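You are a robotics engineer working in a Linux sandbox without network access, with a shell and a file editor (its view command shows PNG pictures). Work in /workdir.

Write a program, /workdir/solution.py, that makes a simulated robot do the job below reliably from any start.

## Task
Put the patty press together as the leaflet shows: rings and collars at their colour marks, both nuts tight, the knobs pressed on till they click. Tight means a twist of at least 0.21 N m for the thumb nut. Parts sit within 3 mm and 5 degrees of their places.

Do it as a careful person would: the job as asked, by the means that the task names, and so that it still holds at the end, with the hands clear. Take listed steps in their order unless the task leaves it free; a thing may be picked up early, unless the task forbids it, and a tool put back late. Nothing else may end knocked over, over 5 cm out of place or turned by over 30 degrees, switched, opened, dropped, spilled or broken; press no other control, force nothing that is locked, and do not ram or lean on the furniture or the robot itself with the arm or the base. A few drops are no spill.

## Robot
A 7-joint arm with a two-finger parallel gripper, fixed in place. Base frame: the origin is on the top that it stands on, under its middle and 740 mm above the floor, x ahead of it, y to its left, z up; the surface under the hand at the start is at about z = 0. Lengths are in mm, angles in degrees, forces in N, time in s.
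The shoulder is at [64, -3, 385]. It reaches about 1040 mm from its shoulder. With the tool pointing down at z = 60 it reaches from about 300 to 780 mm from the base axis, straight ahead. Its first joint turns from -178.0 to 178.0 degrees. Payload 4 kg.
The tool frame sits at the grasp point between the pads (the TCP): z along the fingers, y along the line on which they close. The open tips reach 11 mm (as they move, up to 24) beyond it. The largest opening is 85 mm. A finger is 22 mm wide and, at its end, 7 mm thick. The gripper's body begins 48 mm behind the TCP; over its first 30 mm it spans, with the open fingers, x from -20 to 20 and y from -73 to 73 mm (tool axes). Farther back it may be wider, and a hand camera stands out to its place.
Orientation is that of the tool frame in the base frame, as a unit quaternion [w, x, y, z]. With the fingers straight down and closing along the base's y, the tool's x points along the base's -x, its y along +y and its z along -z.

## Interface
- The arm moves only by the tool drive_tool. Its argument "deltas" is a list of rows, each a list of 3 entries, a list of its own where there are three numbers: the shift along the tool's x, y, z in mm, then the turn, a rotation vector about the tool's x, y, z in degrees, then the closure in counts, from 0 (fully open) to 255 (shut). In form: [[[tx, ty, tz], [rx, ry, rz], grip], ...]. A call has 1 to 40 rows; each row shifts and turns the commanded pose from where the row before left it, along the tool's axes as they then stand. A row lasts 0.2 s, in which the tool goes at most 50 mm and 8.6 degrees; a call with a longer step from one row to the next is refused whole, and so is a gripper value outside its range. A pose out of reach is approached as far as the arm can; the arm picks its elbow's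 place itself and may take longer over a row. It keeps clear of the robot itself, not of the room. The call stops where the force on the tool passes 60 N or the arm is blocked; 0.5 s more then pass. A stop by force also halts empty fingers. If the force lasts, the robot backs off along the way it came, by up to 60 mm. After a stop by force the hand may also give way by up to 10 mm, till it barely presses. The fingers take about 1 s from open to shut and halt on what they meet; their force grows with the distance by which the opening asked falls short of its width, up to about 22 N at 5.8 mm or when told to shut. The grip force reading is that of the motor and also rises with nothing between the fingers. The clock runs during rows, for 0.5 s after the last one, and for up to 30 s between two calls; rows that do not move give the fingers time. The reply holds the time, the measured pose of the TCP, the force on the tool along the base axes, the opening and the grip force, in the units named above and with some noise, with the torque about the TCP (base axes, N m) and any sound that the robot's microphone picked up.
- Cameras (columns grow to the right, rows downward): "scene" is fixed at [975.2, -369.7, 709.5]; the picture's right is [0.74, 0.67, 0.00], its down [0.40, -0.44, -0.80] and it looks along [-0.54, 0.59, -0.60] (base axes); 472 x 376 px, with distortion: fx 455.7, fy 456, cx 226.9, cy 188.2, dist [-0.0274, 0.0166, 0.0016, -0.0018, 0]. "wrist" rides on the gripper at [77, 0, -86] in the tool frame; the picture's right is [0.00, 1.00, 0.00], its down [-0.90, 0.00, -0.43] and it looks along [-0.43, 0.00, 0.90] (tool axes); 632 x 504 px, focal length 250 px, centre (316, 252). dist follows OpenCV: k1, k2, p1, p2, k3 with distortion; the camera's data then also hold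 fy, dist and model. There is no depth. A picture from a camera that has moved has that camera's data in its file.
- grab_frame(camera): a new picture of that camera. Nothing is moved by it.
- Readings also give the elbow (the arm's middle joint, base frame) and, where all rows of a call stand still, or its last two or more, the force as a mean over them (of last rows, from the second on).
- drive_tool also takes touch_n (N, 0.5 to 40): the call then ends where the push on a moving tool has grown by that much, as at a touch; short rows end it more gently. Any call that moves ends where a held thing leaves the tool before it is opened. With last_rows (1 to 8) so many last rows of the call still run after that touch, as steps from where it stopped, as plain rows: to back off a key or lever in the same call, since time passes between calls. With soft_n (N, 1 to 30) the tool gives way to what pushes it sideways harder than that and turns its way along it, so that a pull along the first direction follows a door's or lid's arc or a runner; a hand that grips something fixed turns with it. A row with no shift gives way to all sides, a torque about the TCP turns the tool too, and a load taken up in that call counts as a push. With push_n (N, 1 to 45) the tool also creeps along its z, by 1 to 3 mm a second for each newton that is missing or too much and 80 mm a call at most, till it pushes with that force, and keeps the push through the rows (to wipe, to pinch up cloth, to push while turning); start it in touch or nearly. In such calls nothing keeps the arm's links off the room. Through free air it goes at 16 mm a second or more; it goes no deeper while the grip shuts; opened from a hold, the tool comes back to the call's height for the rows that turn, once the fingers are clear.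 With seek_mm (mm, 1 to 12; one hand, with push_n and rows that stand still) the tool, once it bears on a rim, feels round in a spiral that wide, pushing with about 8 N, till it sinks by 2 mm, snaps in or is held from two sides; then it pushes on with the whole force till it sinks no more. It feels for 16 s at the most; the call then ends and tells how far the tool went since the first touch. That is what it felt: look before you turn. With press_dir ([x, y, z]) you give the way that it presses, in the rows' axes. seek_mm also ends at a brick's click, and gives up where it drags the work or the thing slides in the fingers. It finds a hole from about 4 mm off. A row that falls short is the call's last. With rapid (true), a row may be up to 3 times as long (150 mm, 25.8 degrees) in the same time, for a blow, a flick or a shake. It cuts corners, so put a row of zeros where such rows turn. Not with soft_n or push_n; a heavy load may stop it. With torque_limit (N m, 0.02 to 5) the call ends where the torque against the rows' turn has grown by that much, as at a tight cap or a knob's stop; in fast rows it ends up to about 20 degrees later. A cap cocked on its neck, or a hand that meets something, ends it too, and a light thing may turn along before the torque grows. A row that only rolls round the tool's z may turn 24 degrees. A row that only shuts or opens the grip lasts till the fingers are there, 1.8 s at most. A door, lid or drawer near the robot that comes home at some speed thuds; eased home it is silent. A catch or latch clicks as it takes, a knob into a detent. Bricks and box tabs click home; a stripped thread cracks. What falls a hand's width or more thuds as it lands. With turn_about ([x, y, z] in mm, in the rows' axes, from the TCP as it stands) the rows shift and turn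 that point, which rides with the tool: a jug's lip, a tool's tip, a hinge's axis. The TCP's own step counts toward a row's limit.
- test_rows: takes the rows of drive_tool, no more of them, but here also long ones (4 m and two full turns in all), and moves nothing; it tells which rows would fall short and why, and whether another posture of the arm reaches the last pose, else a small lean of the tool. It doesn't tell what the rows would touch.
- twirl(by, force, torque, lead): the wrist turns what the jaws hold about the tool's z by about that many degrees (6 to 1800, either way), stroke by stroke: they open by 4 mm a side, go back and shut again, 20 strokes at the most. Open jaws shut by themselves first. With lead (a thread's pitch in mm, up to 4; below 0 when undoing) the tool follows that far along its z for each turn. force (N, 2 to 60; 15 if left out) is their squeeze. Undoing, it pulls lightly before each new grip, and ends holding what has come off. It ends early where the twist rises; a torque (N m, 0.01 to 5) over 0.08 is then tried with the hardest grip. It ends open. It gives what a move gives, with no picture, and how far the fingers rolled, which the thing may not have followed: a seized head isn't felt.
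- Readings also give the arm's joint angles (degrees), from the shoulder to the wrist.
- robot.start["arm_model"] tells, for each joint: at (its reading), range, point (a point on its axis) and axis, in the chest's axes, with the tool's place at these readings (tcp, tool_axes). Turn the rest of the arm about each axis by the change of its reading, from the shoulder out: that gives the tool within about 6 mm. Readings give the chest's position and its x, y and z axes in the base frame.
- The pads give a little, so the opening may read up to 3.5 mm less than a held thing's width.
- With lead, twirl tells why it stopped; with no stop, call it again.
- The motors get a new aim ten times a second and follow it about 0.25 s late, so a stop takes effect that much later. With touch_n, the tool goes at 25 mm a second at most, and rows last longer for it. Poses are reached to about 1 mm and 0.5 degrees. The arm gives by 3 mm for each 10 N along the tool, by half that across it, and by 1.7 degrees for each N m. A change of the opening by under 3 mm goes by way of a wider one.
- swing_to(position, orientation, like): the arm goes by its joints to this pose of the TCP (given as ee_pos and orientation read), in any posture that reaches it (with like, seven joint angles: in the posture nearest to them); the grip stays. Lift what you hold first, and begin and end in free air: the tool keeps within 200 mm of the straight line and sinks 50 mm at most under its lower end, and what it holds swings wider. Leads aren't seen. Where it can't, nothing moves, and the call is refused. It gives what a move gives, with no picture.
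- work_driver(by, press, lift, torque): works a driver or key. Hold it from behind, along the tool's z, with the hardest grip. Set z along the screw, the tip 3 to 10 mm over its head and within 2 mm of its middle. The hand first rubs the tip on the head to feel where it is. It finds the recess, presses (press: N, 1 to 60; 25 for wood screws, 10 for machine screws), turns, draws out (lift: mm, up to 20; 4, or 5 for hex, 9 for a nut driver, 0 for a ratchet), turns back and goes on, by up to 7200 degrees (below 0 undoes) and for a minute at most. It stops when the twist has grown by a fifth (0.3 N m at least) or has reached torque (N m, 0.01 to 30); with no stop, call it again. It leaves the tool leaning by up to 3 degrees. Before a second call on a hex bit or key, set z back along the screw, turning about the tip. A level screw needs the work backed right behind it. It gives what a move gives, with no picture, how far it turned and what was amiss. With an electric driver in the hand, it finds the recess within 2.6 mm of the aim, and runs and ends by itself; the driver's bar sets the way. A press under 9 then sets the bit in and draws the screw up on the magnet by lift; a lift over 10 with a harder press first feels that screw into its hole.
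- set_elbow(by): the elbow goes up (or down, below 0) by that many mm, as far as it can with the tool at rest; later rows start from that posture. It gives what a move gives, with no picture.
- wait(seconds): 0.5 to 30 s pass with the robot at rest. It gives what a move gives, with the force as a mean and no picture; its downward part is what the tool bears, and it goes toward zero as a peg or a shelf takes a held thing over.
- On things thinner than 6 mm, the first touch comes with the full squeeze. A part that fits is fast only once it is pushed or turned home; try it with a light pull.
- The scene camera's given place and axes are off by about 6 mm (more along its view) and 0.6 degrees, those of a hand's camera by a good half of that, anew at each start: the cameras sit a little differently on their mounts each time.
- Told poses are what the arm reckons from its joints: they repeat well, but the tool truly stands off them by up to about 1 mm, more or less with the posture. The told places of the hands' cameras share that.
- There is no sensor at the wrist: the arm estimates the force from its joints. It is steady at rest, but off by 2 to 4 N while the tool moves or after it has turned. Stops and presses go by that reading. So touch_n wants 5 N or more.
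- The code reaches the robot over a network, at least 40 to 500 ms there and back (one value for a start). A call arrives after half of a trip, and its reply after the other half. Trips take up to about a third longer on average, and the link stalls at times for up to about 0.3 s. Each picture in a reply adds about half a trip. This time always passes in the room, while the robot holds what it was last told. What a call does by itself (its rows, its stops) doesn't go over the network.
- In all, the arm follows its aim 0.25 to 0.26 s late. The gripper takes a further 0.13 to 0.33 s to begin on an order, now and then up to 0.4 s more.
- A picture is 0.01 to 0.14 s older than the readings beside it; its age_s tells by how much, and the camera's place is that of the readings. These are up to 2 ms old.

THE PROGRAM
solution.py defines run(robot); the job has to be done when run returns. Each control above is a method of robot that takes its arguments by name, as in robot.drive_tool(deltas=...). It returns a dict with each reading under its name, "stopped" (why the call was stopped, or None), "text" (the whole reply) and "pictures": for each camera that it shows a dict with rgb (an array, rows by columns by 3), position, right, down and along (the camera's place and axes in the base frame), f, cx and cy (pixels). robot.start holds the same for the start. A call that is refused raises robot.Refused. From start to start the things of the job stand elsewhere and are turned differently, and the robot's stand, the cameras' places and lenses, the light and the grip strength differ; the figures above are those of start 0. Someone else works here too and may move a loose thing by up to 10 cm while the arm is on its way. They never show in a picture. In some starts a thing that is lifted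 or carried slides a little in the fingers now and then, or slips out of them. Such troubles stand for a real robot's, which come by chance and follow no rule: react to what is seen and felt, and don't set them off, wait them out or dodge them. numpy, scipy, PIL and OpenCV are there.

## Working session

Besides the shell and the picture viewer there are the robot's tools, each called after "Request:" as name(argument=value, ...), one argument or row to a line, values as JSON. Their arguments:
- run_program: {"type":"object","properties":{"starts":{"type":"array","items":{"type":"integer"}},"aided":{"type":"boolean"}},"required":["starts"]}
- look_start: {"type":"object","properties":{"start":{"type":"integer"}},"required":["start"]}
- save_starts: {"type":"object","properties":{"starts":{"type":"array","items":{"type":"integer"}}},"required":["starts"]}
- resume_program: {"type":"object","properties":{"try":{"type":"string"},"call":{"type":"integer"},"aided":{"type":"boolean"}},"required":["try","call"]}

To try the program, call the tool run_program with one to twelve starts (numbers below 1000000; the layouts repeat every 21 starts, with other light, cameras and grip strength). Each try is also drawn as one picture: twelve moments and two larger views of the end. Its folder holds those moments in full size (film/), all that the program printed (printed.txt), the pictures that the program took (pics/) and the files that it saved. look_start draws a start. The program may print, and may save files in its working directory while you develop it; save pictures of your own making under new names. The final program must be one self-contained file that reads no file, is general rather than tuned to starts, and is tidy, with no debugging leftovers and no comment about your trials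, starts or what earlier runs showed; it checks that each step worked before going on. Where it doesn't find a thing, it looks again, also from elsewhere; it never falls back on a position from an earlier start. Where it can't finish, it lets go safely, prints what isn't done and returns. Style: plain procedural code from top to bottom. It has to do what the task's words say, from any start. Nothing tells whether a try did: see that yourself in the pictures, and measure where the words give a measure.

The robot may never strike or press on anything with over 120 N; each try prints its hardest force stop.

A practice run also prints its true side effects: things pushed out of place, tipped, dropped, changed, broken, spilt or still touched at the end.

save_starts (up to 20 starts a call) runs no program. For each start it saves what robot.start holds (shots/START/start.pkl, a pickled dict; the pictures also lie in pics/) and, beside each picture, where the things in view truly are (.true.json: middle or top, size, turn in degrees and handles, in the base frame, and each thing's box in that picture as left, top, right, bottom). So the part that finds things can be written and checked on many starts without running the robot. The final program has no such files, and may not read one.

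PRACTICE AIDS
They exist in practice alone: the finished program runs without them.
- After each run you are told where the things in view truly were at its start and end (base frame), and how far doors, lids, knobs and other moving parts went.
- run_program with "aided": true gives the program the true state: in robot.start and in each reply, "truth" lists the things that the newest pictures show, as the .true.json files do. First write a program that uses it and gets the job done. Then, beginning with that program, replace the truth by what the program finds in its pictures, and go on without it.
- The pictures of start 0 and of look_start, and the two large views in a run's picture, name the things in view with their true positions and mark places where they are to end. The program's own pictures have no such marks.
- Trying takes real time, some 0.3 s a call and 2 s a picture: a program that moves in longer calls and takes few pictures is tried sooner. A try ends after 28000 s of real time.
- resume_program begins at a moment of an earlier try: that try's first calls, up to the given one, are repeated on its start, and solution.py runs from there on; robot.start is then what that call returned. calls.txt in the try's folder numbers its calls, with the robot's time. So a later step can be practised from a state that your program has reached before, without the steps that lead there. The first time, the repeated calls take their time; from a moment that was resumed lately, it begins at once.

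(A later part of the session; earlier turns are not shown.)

View /tmp/sheet_1020.png

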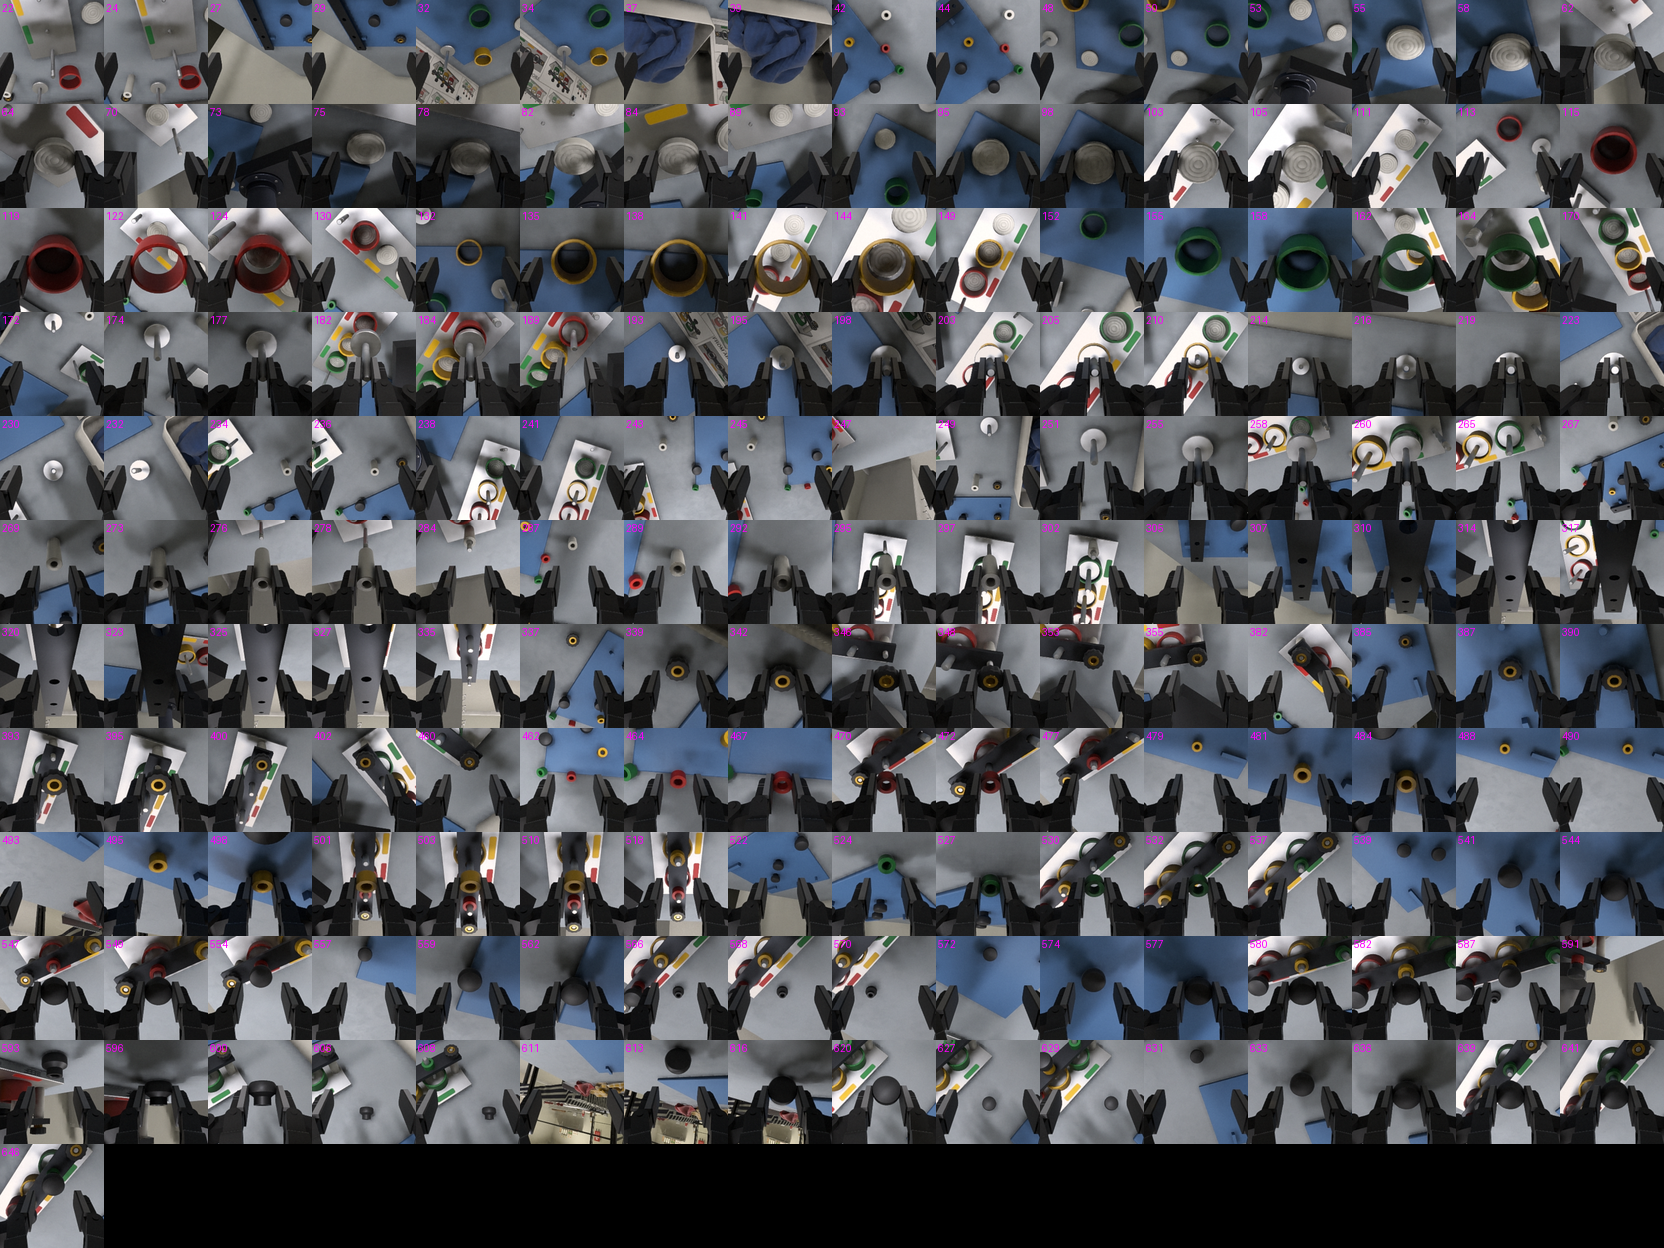

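View /tmp/sheet_1019.png

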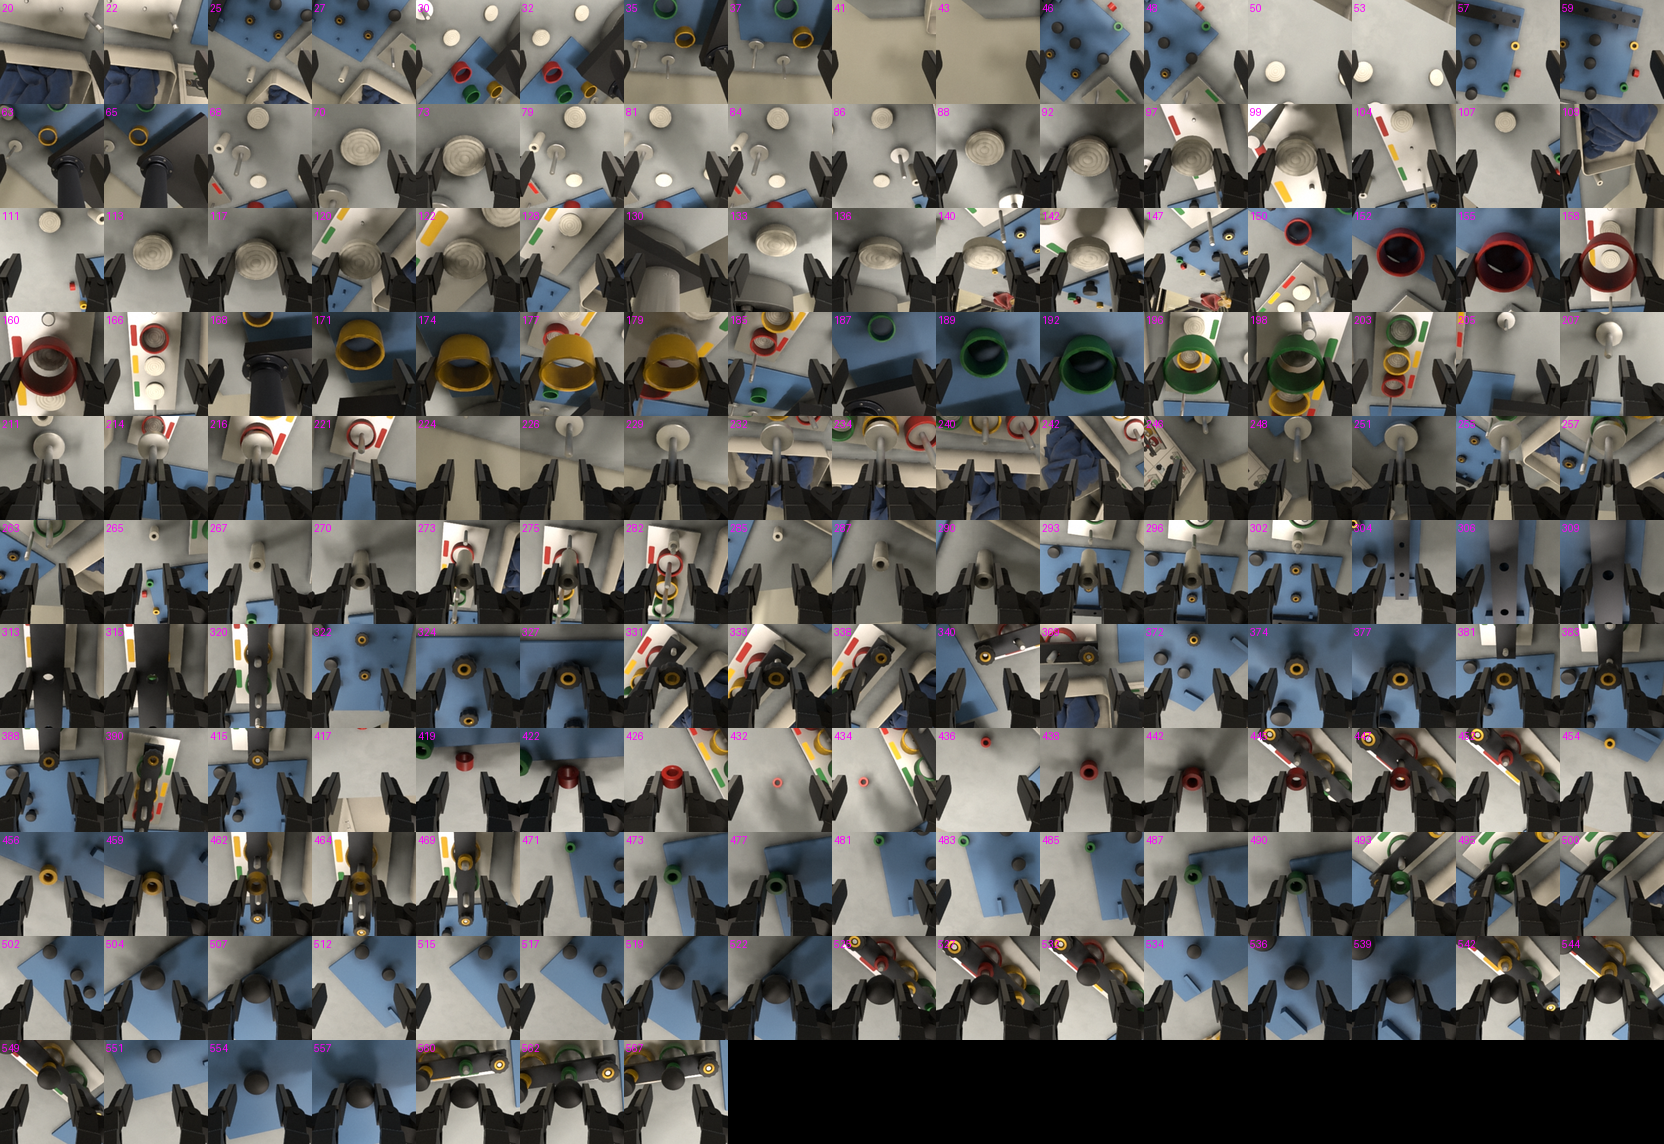

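View /tmp/sheet_1018.png

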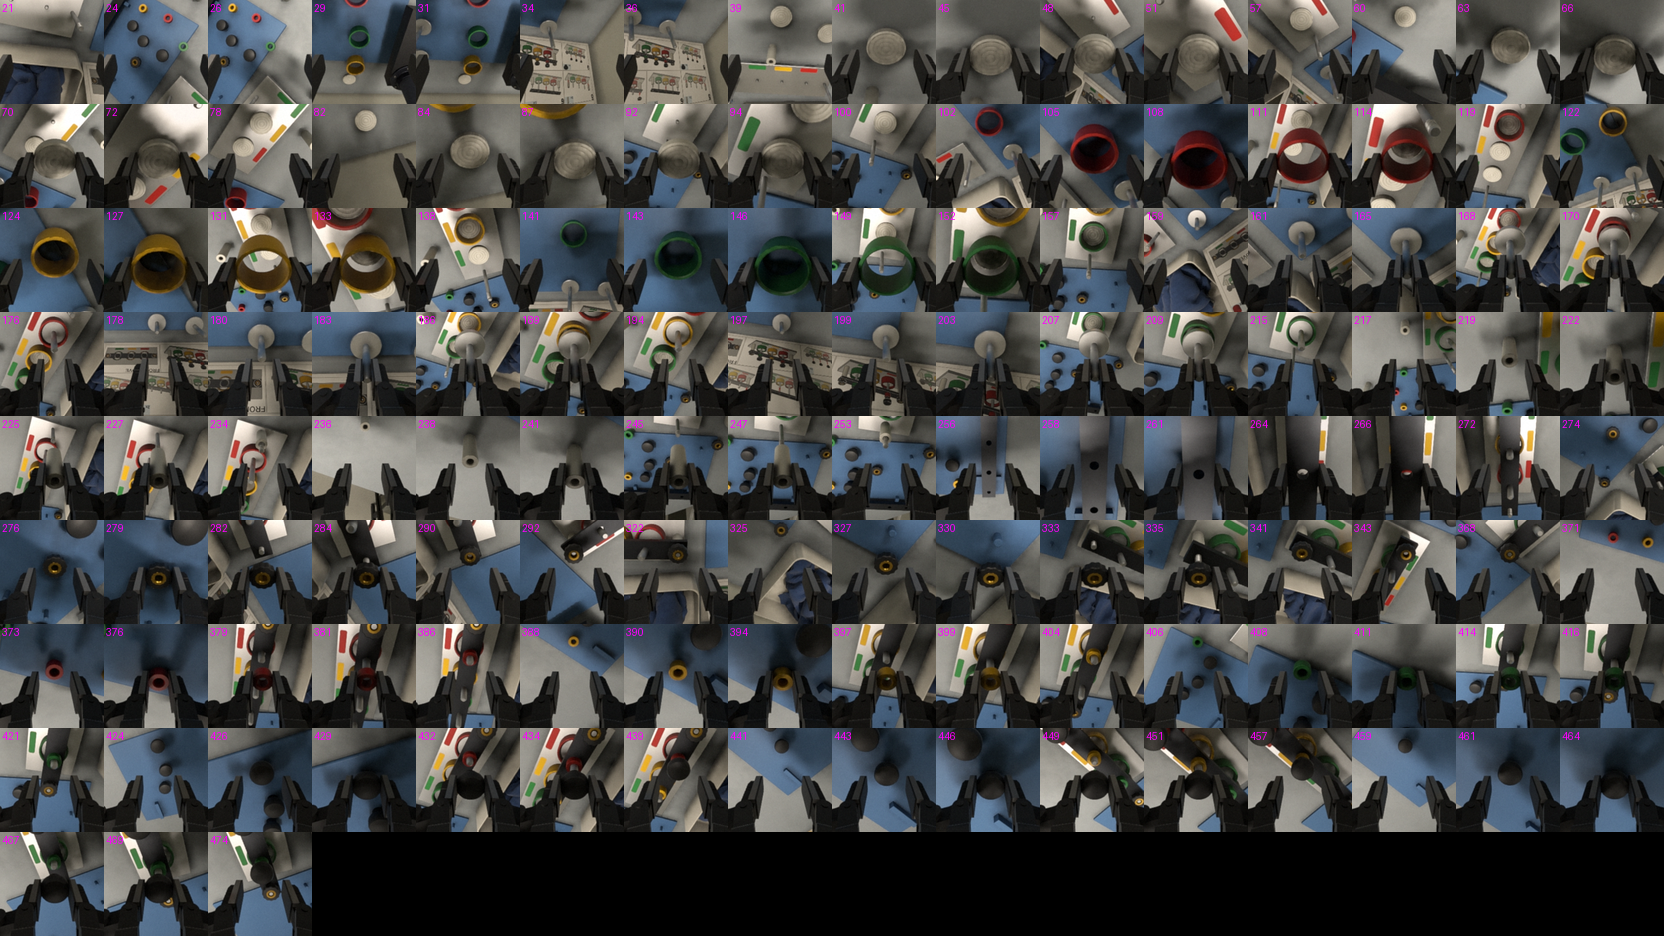

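View /tmp/sheet_1017.png

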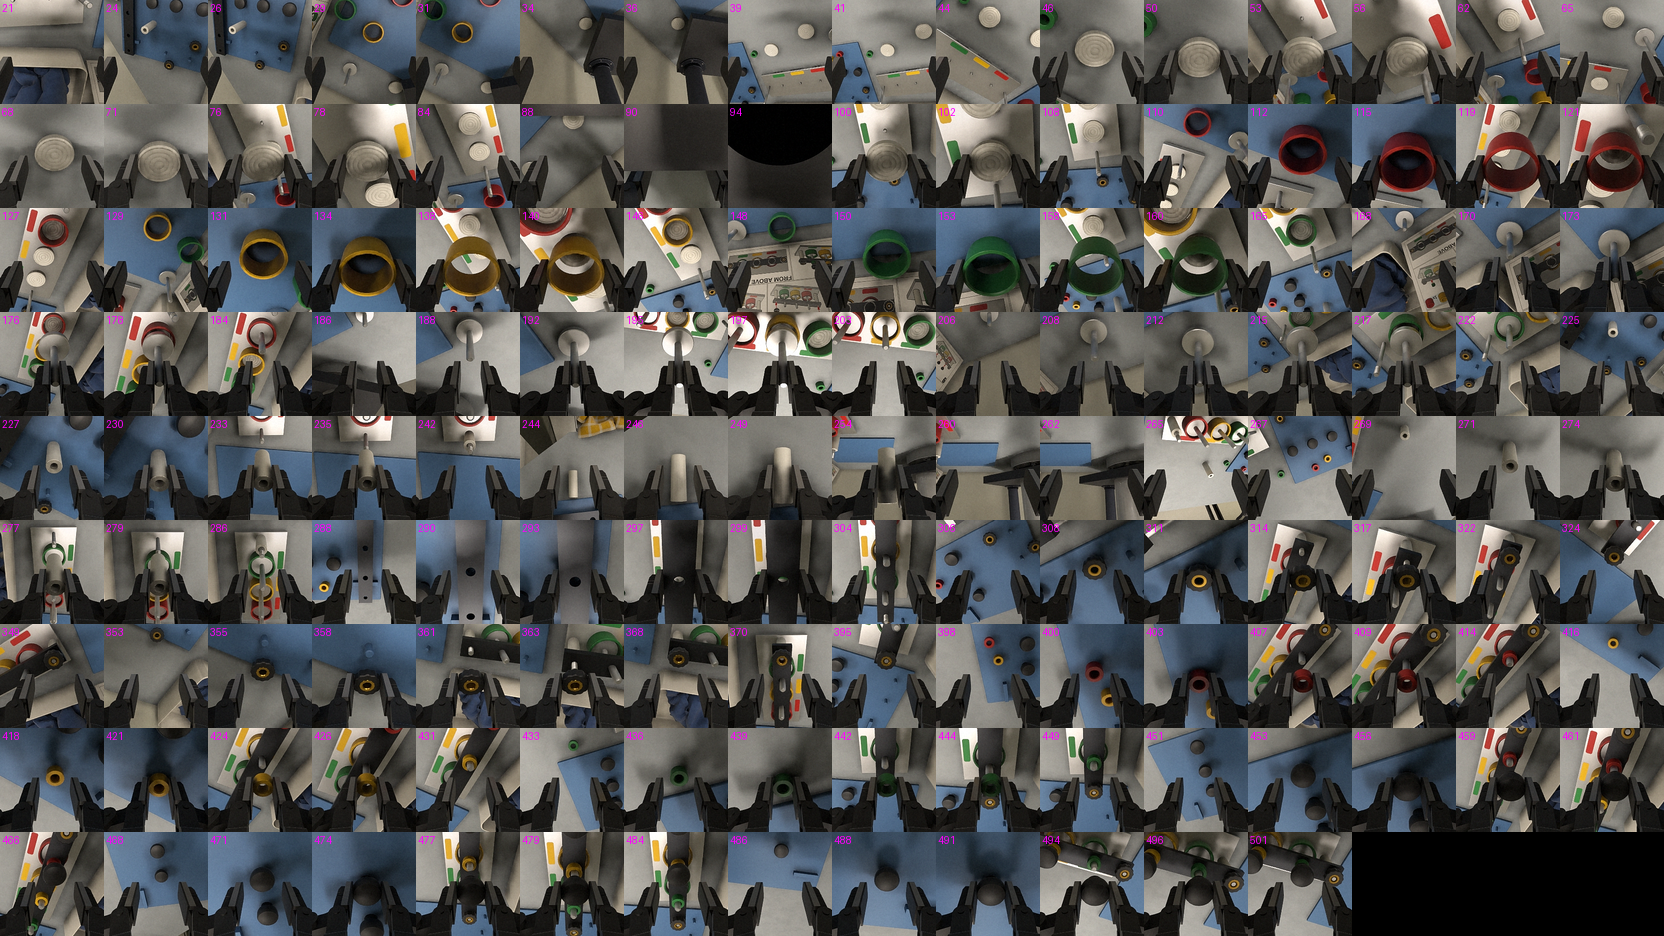

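View /tmp/sheet_1016.png

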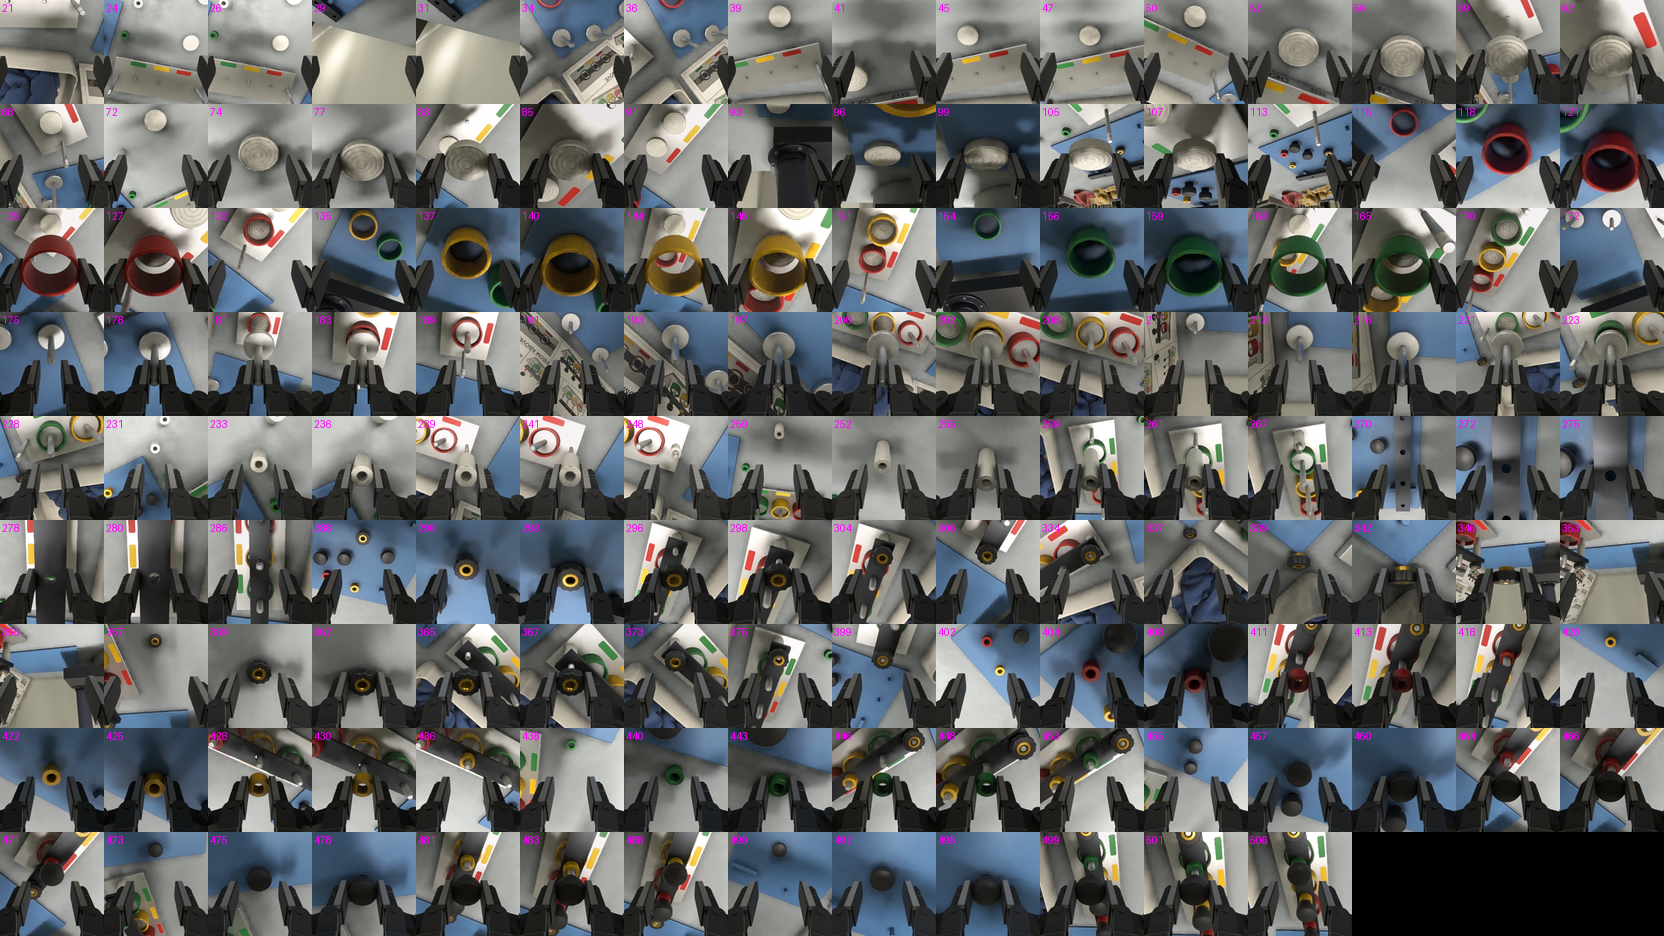

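View /tmp/sheet_1015.png

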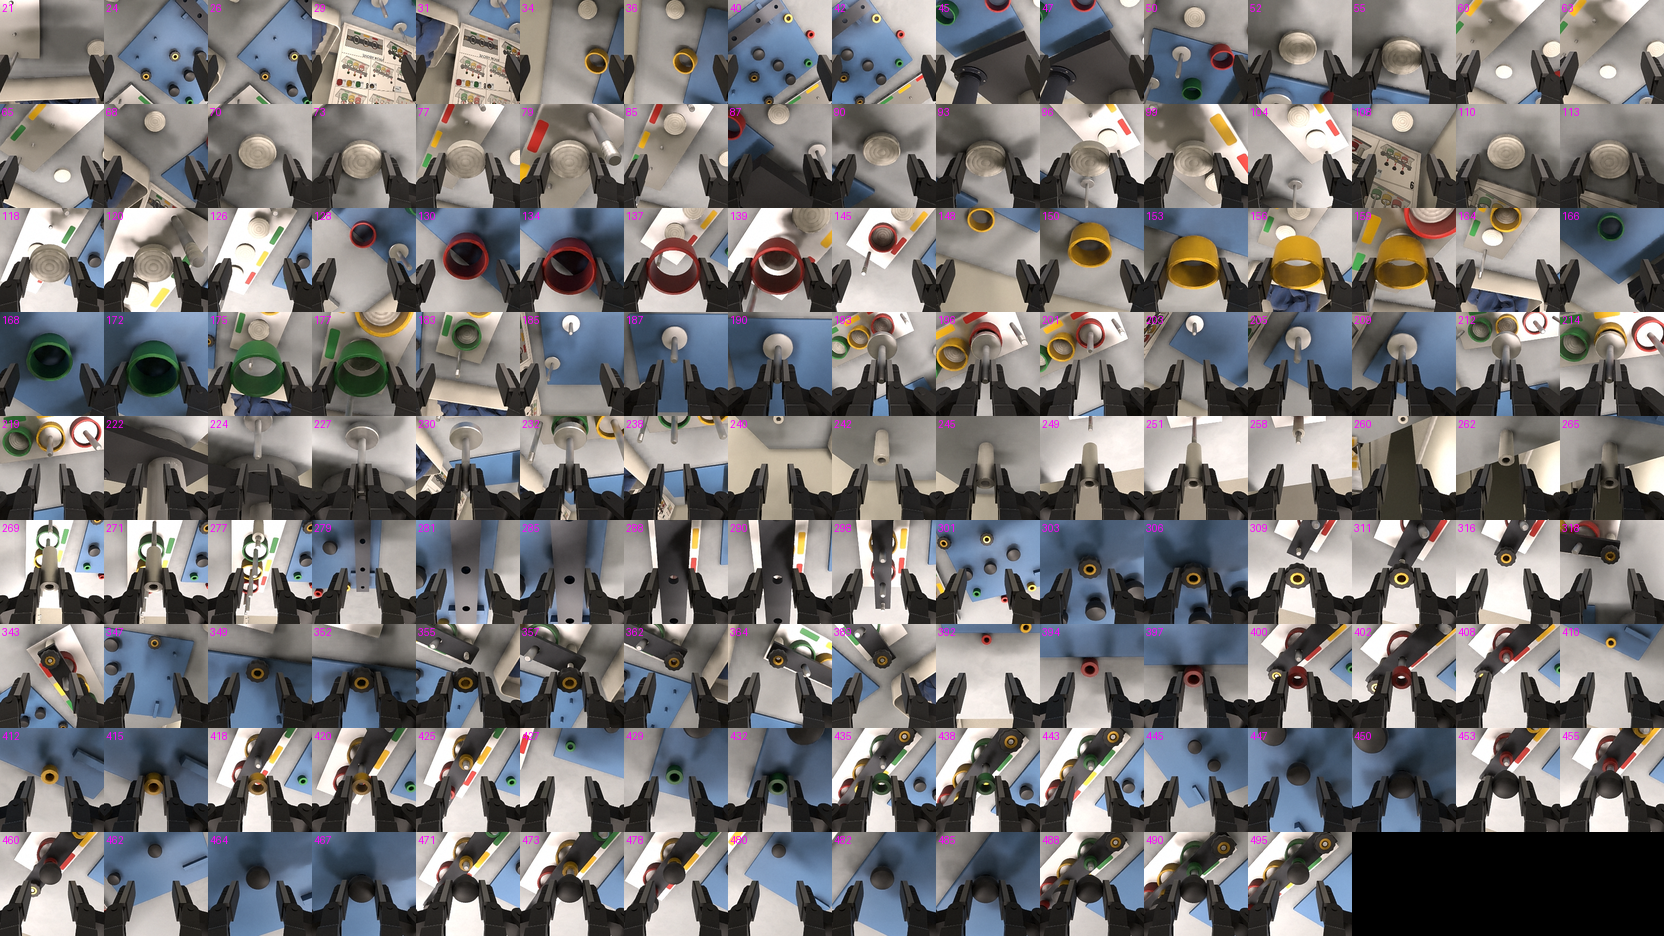

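```bash
cd /workdir && R=runs/037_start1017; for n in 088 090 094 100; do cat $R/pics/${n}_wrist.json; echo; done; sed -n 74,96p $R/calls.txt; ls $R/film; python - <<'E'
from PIL import Image
R='/workdir/runs/037_start1017/'
import glob
ps=[R+'pics/034_wrist.png',R+'pics/088_wrist.png',R+'pics/090_wrist.png',R+'pics/094_wrist.png']+sorted(glob.glob(R+'film/*'))[:1]+sorted(glob.glob(R+'film/*'))[3:4]
out=Image.new('RGB',(632*3,504*2))
for i,p in enumerate(ps): out.paste(Image.open(p).convert('RGB').resize((632,504)),(632*(i%3),504*(i//3)))
out.save('/tmp/x.png')
E
grep -n -i "column\|stand\b\|pillar\|plate" src/*.py | cut -c1-170
```

```text
{"position": [50.0, 196.4, 267.2], "right": [-1.0, 0.0037, 0.0008], "down": [0.0037, 0.9488, 0.3159], "along": [0.0004, 0.3159, -0.9488], "f": 249.6, "cx": 316.0, "cy": 252.0, "age_s": 0.03}
{"position": [49.5, 195.9, 138.7], "right": [-1.0, 0.0042, 0.0017], "down": [0.0046, 0.9492, 0.3148], "along": [-0.0003, 0.3148, -0.9492], "f": 249.6, "cx": 316.0, "cy": 252.0, "age_s": 0.033}
{"position": [50.0, 172.3, 122.1], "right": [-1.0, 0.0043, 0.0024], "down": [0.0048, 0.9489, 0.3154], "along": [-0.0009, 0.3154, -0.9489], "f": 249.6, "cx": 316.0, "cy": 252.0, "age_s": 0.033}
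{"position": [506.0, 23.5, 266.3], "right": [0.7531, 0.658, 0.0004], "down": [0.6233, -0.7135, 0.32], "along": [0.2108, -0.2407, -0.9475], "f": 249.6, "cx": 316.0, "cy": 252.0, "age_s": 0.019}
74 153.6 s drive_tool
75 153.7 s grab_frame
76 156.0 s drive_tool
77 157.9 s drive_tool
78 158.0 s grab_frame
79 159.3 s drive_tool
80 161.1 s drive_tool
81 163.5 s swing_to
82 166.6 s swing_to
83 166.7 s grab_frame
84 169.4 s drive_tool
85 169.5 s grab_frame
86 170.4 s drive_tool
87 173.0 s drive_tool
88 174.7 s drive_tool
89 176.7 s drive_tool
90 176.8 s grab_frame
91 179.6 s swing_to
92 179.7 s grab_frame
93 181.6 s drive_tool
94 181.7 s grab_frame
95 183.9 s drive_tool
96 185.6 s drive_tool
00_0s.png
01_25s.png
02_94s.png
03_120s.png
04_156s.png
05_198s.png
06_266s.png
07_335s.png
08_429s.png
09_532s.png
10_699s.png
11_858s.png
src/1_head.py:258:STAND = np.array([[-90.0, -140.0, 66.0], [120.0, 216.0, 101.0]])
src/1_head.py:311:    """How far points are from the robot's plate and from the pole on it, which has a flange."""
src/1_head.py:312:    plate = length(points - np.clip(points, *STAND))
src/1_head.py:314:    return np.minimum(plate, pole)
src/3_room.py:33:def crowding(maps, points, under_plate=False):
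src/3_room.py:37:    gap = stand_gap(points if under_plate else np.maximum(points, [-np.inf, -np.inf, STAND[1, 2]])).min(-1)
src/3_room.py:75:    """The view without the stand and its pole."""
src/3_room.py:78:    ahead = [points[(points - eye) @ axes[:, 2] > 25] for points in (box_points(*STAND, 25), pole)]
src/3_room.py:87:    rows, columns = left.clear.shape
src/3_room.py:88:    flat = (np.dstack(np.meshgrid(np.arange(columns), np.arange(rows))) - left.centre) / left.focal
src/3_room.py:89:    rays = np.dstack([flat, np.ones((rows, columns))]) @ common.T
src/4_moving.py:111:    """Lifts the hand and its load to where they can travel: straight up, once clear of the robot's plate."""
src/4_moving.py:114:    if tips[2] < STAND[0, 2] and length(out) > 2:
src/5_finding.py:38:    under_stand = ((spots > STAND[0] + 30) & (spots < STAND[1] - 30))[:, :2].all(1)
src/5_finding.py:39:    return spots[(length(spots[:, :2] - SHOULDER[:2]) < 900) & ~under_stand]
src/6_parts.py:355:    """Betters the camera's calibration with the parts that stand upright."""
src/7_planning.py:52:    """The shift, square to the fingers, that takes what is at this place clear of the robot's plate."""
src/7_planning.py:53:    away = (place - np.clip(place, STAND[0] + 40, STAND[1] - 40)) * [1, 1, 0]
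src/7_planning.py:54:    away = unit(away) * np.maximum(42 - length((place - np.clip(place, *STAND))[..., None, :2]), 0)
src/7_planning.py:141:    room = np.min([room[cells_of(spots)], stand_gap(spots + UP * STAND[1, 2]) - 30, ample - 30 - beyond], 0)
```

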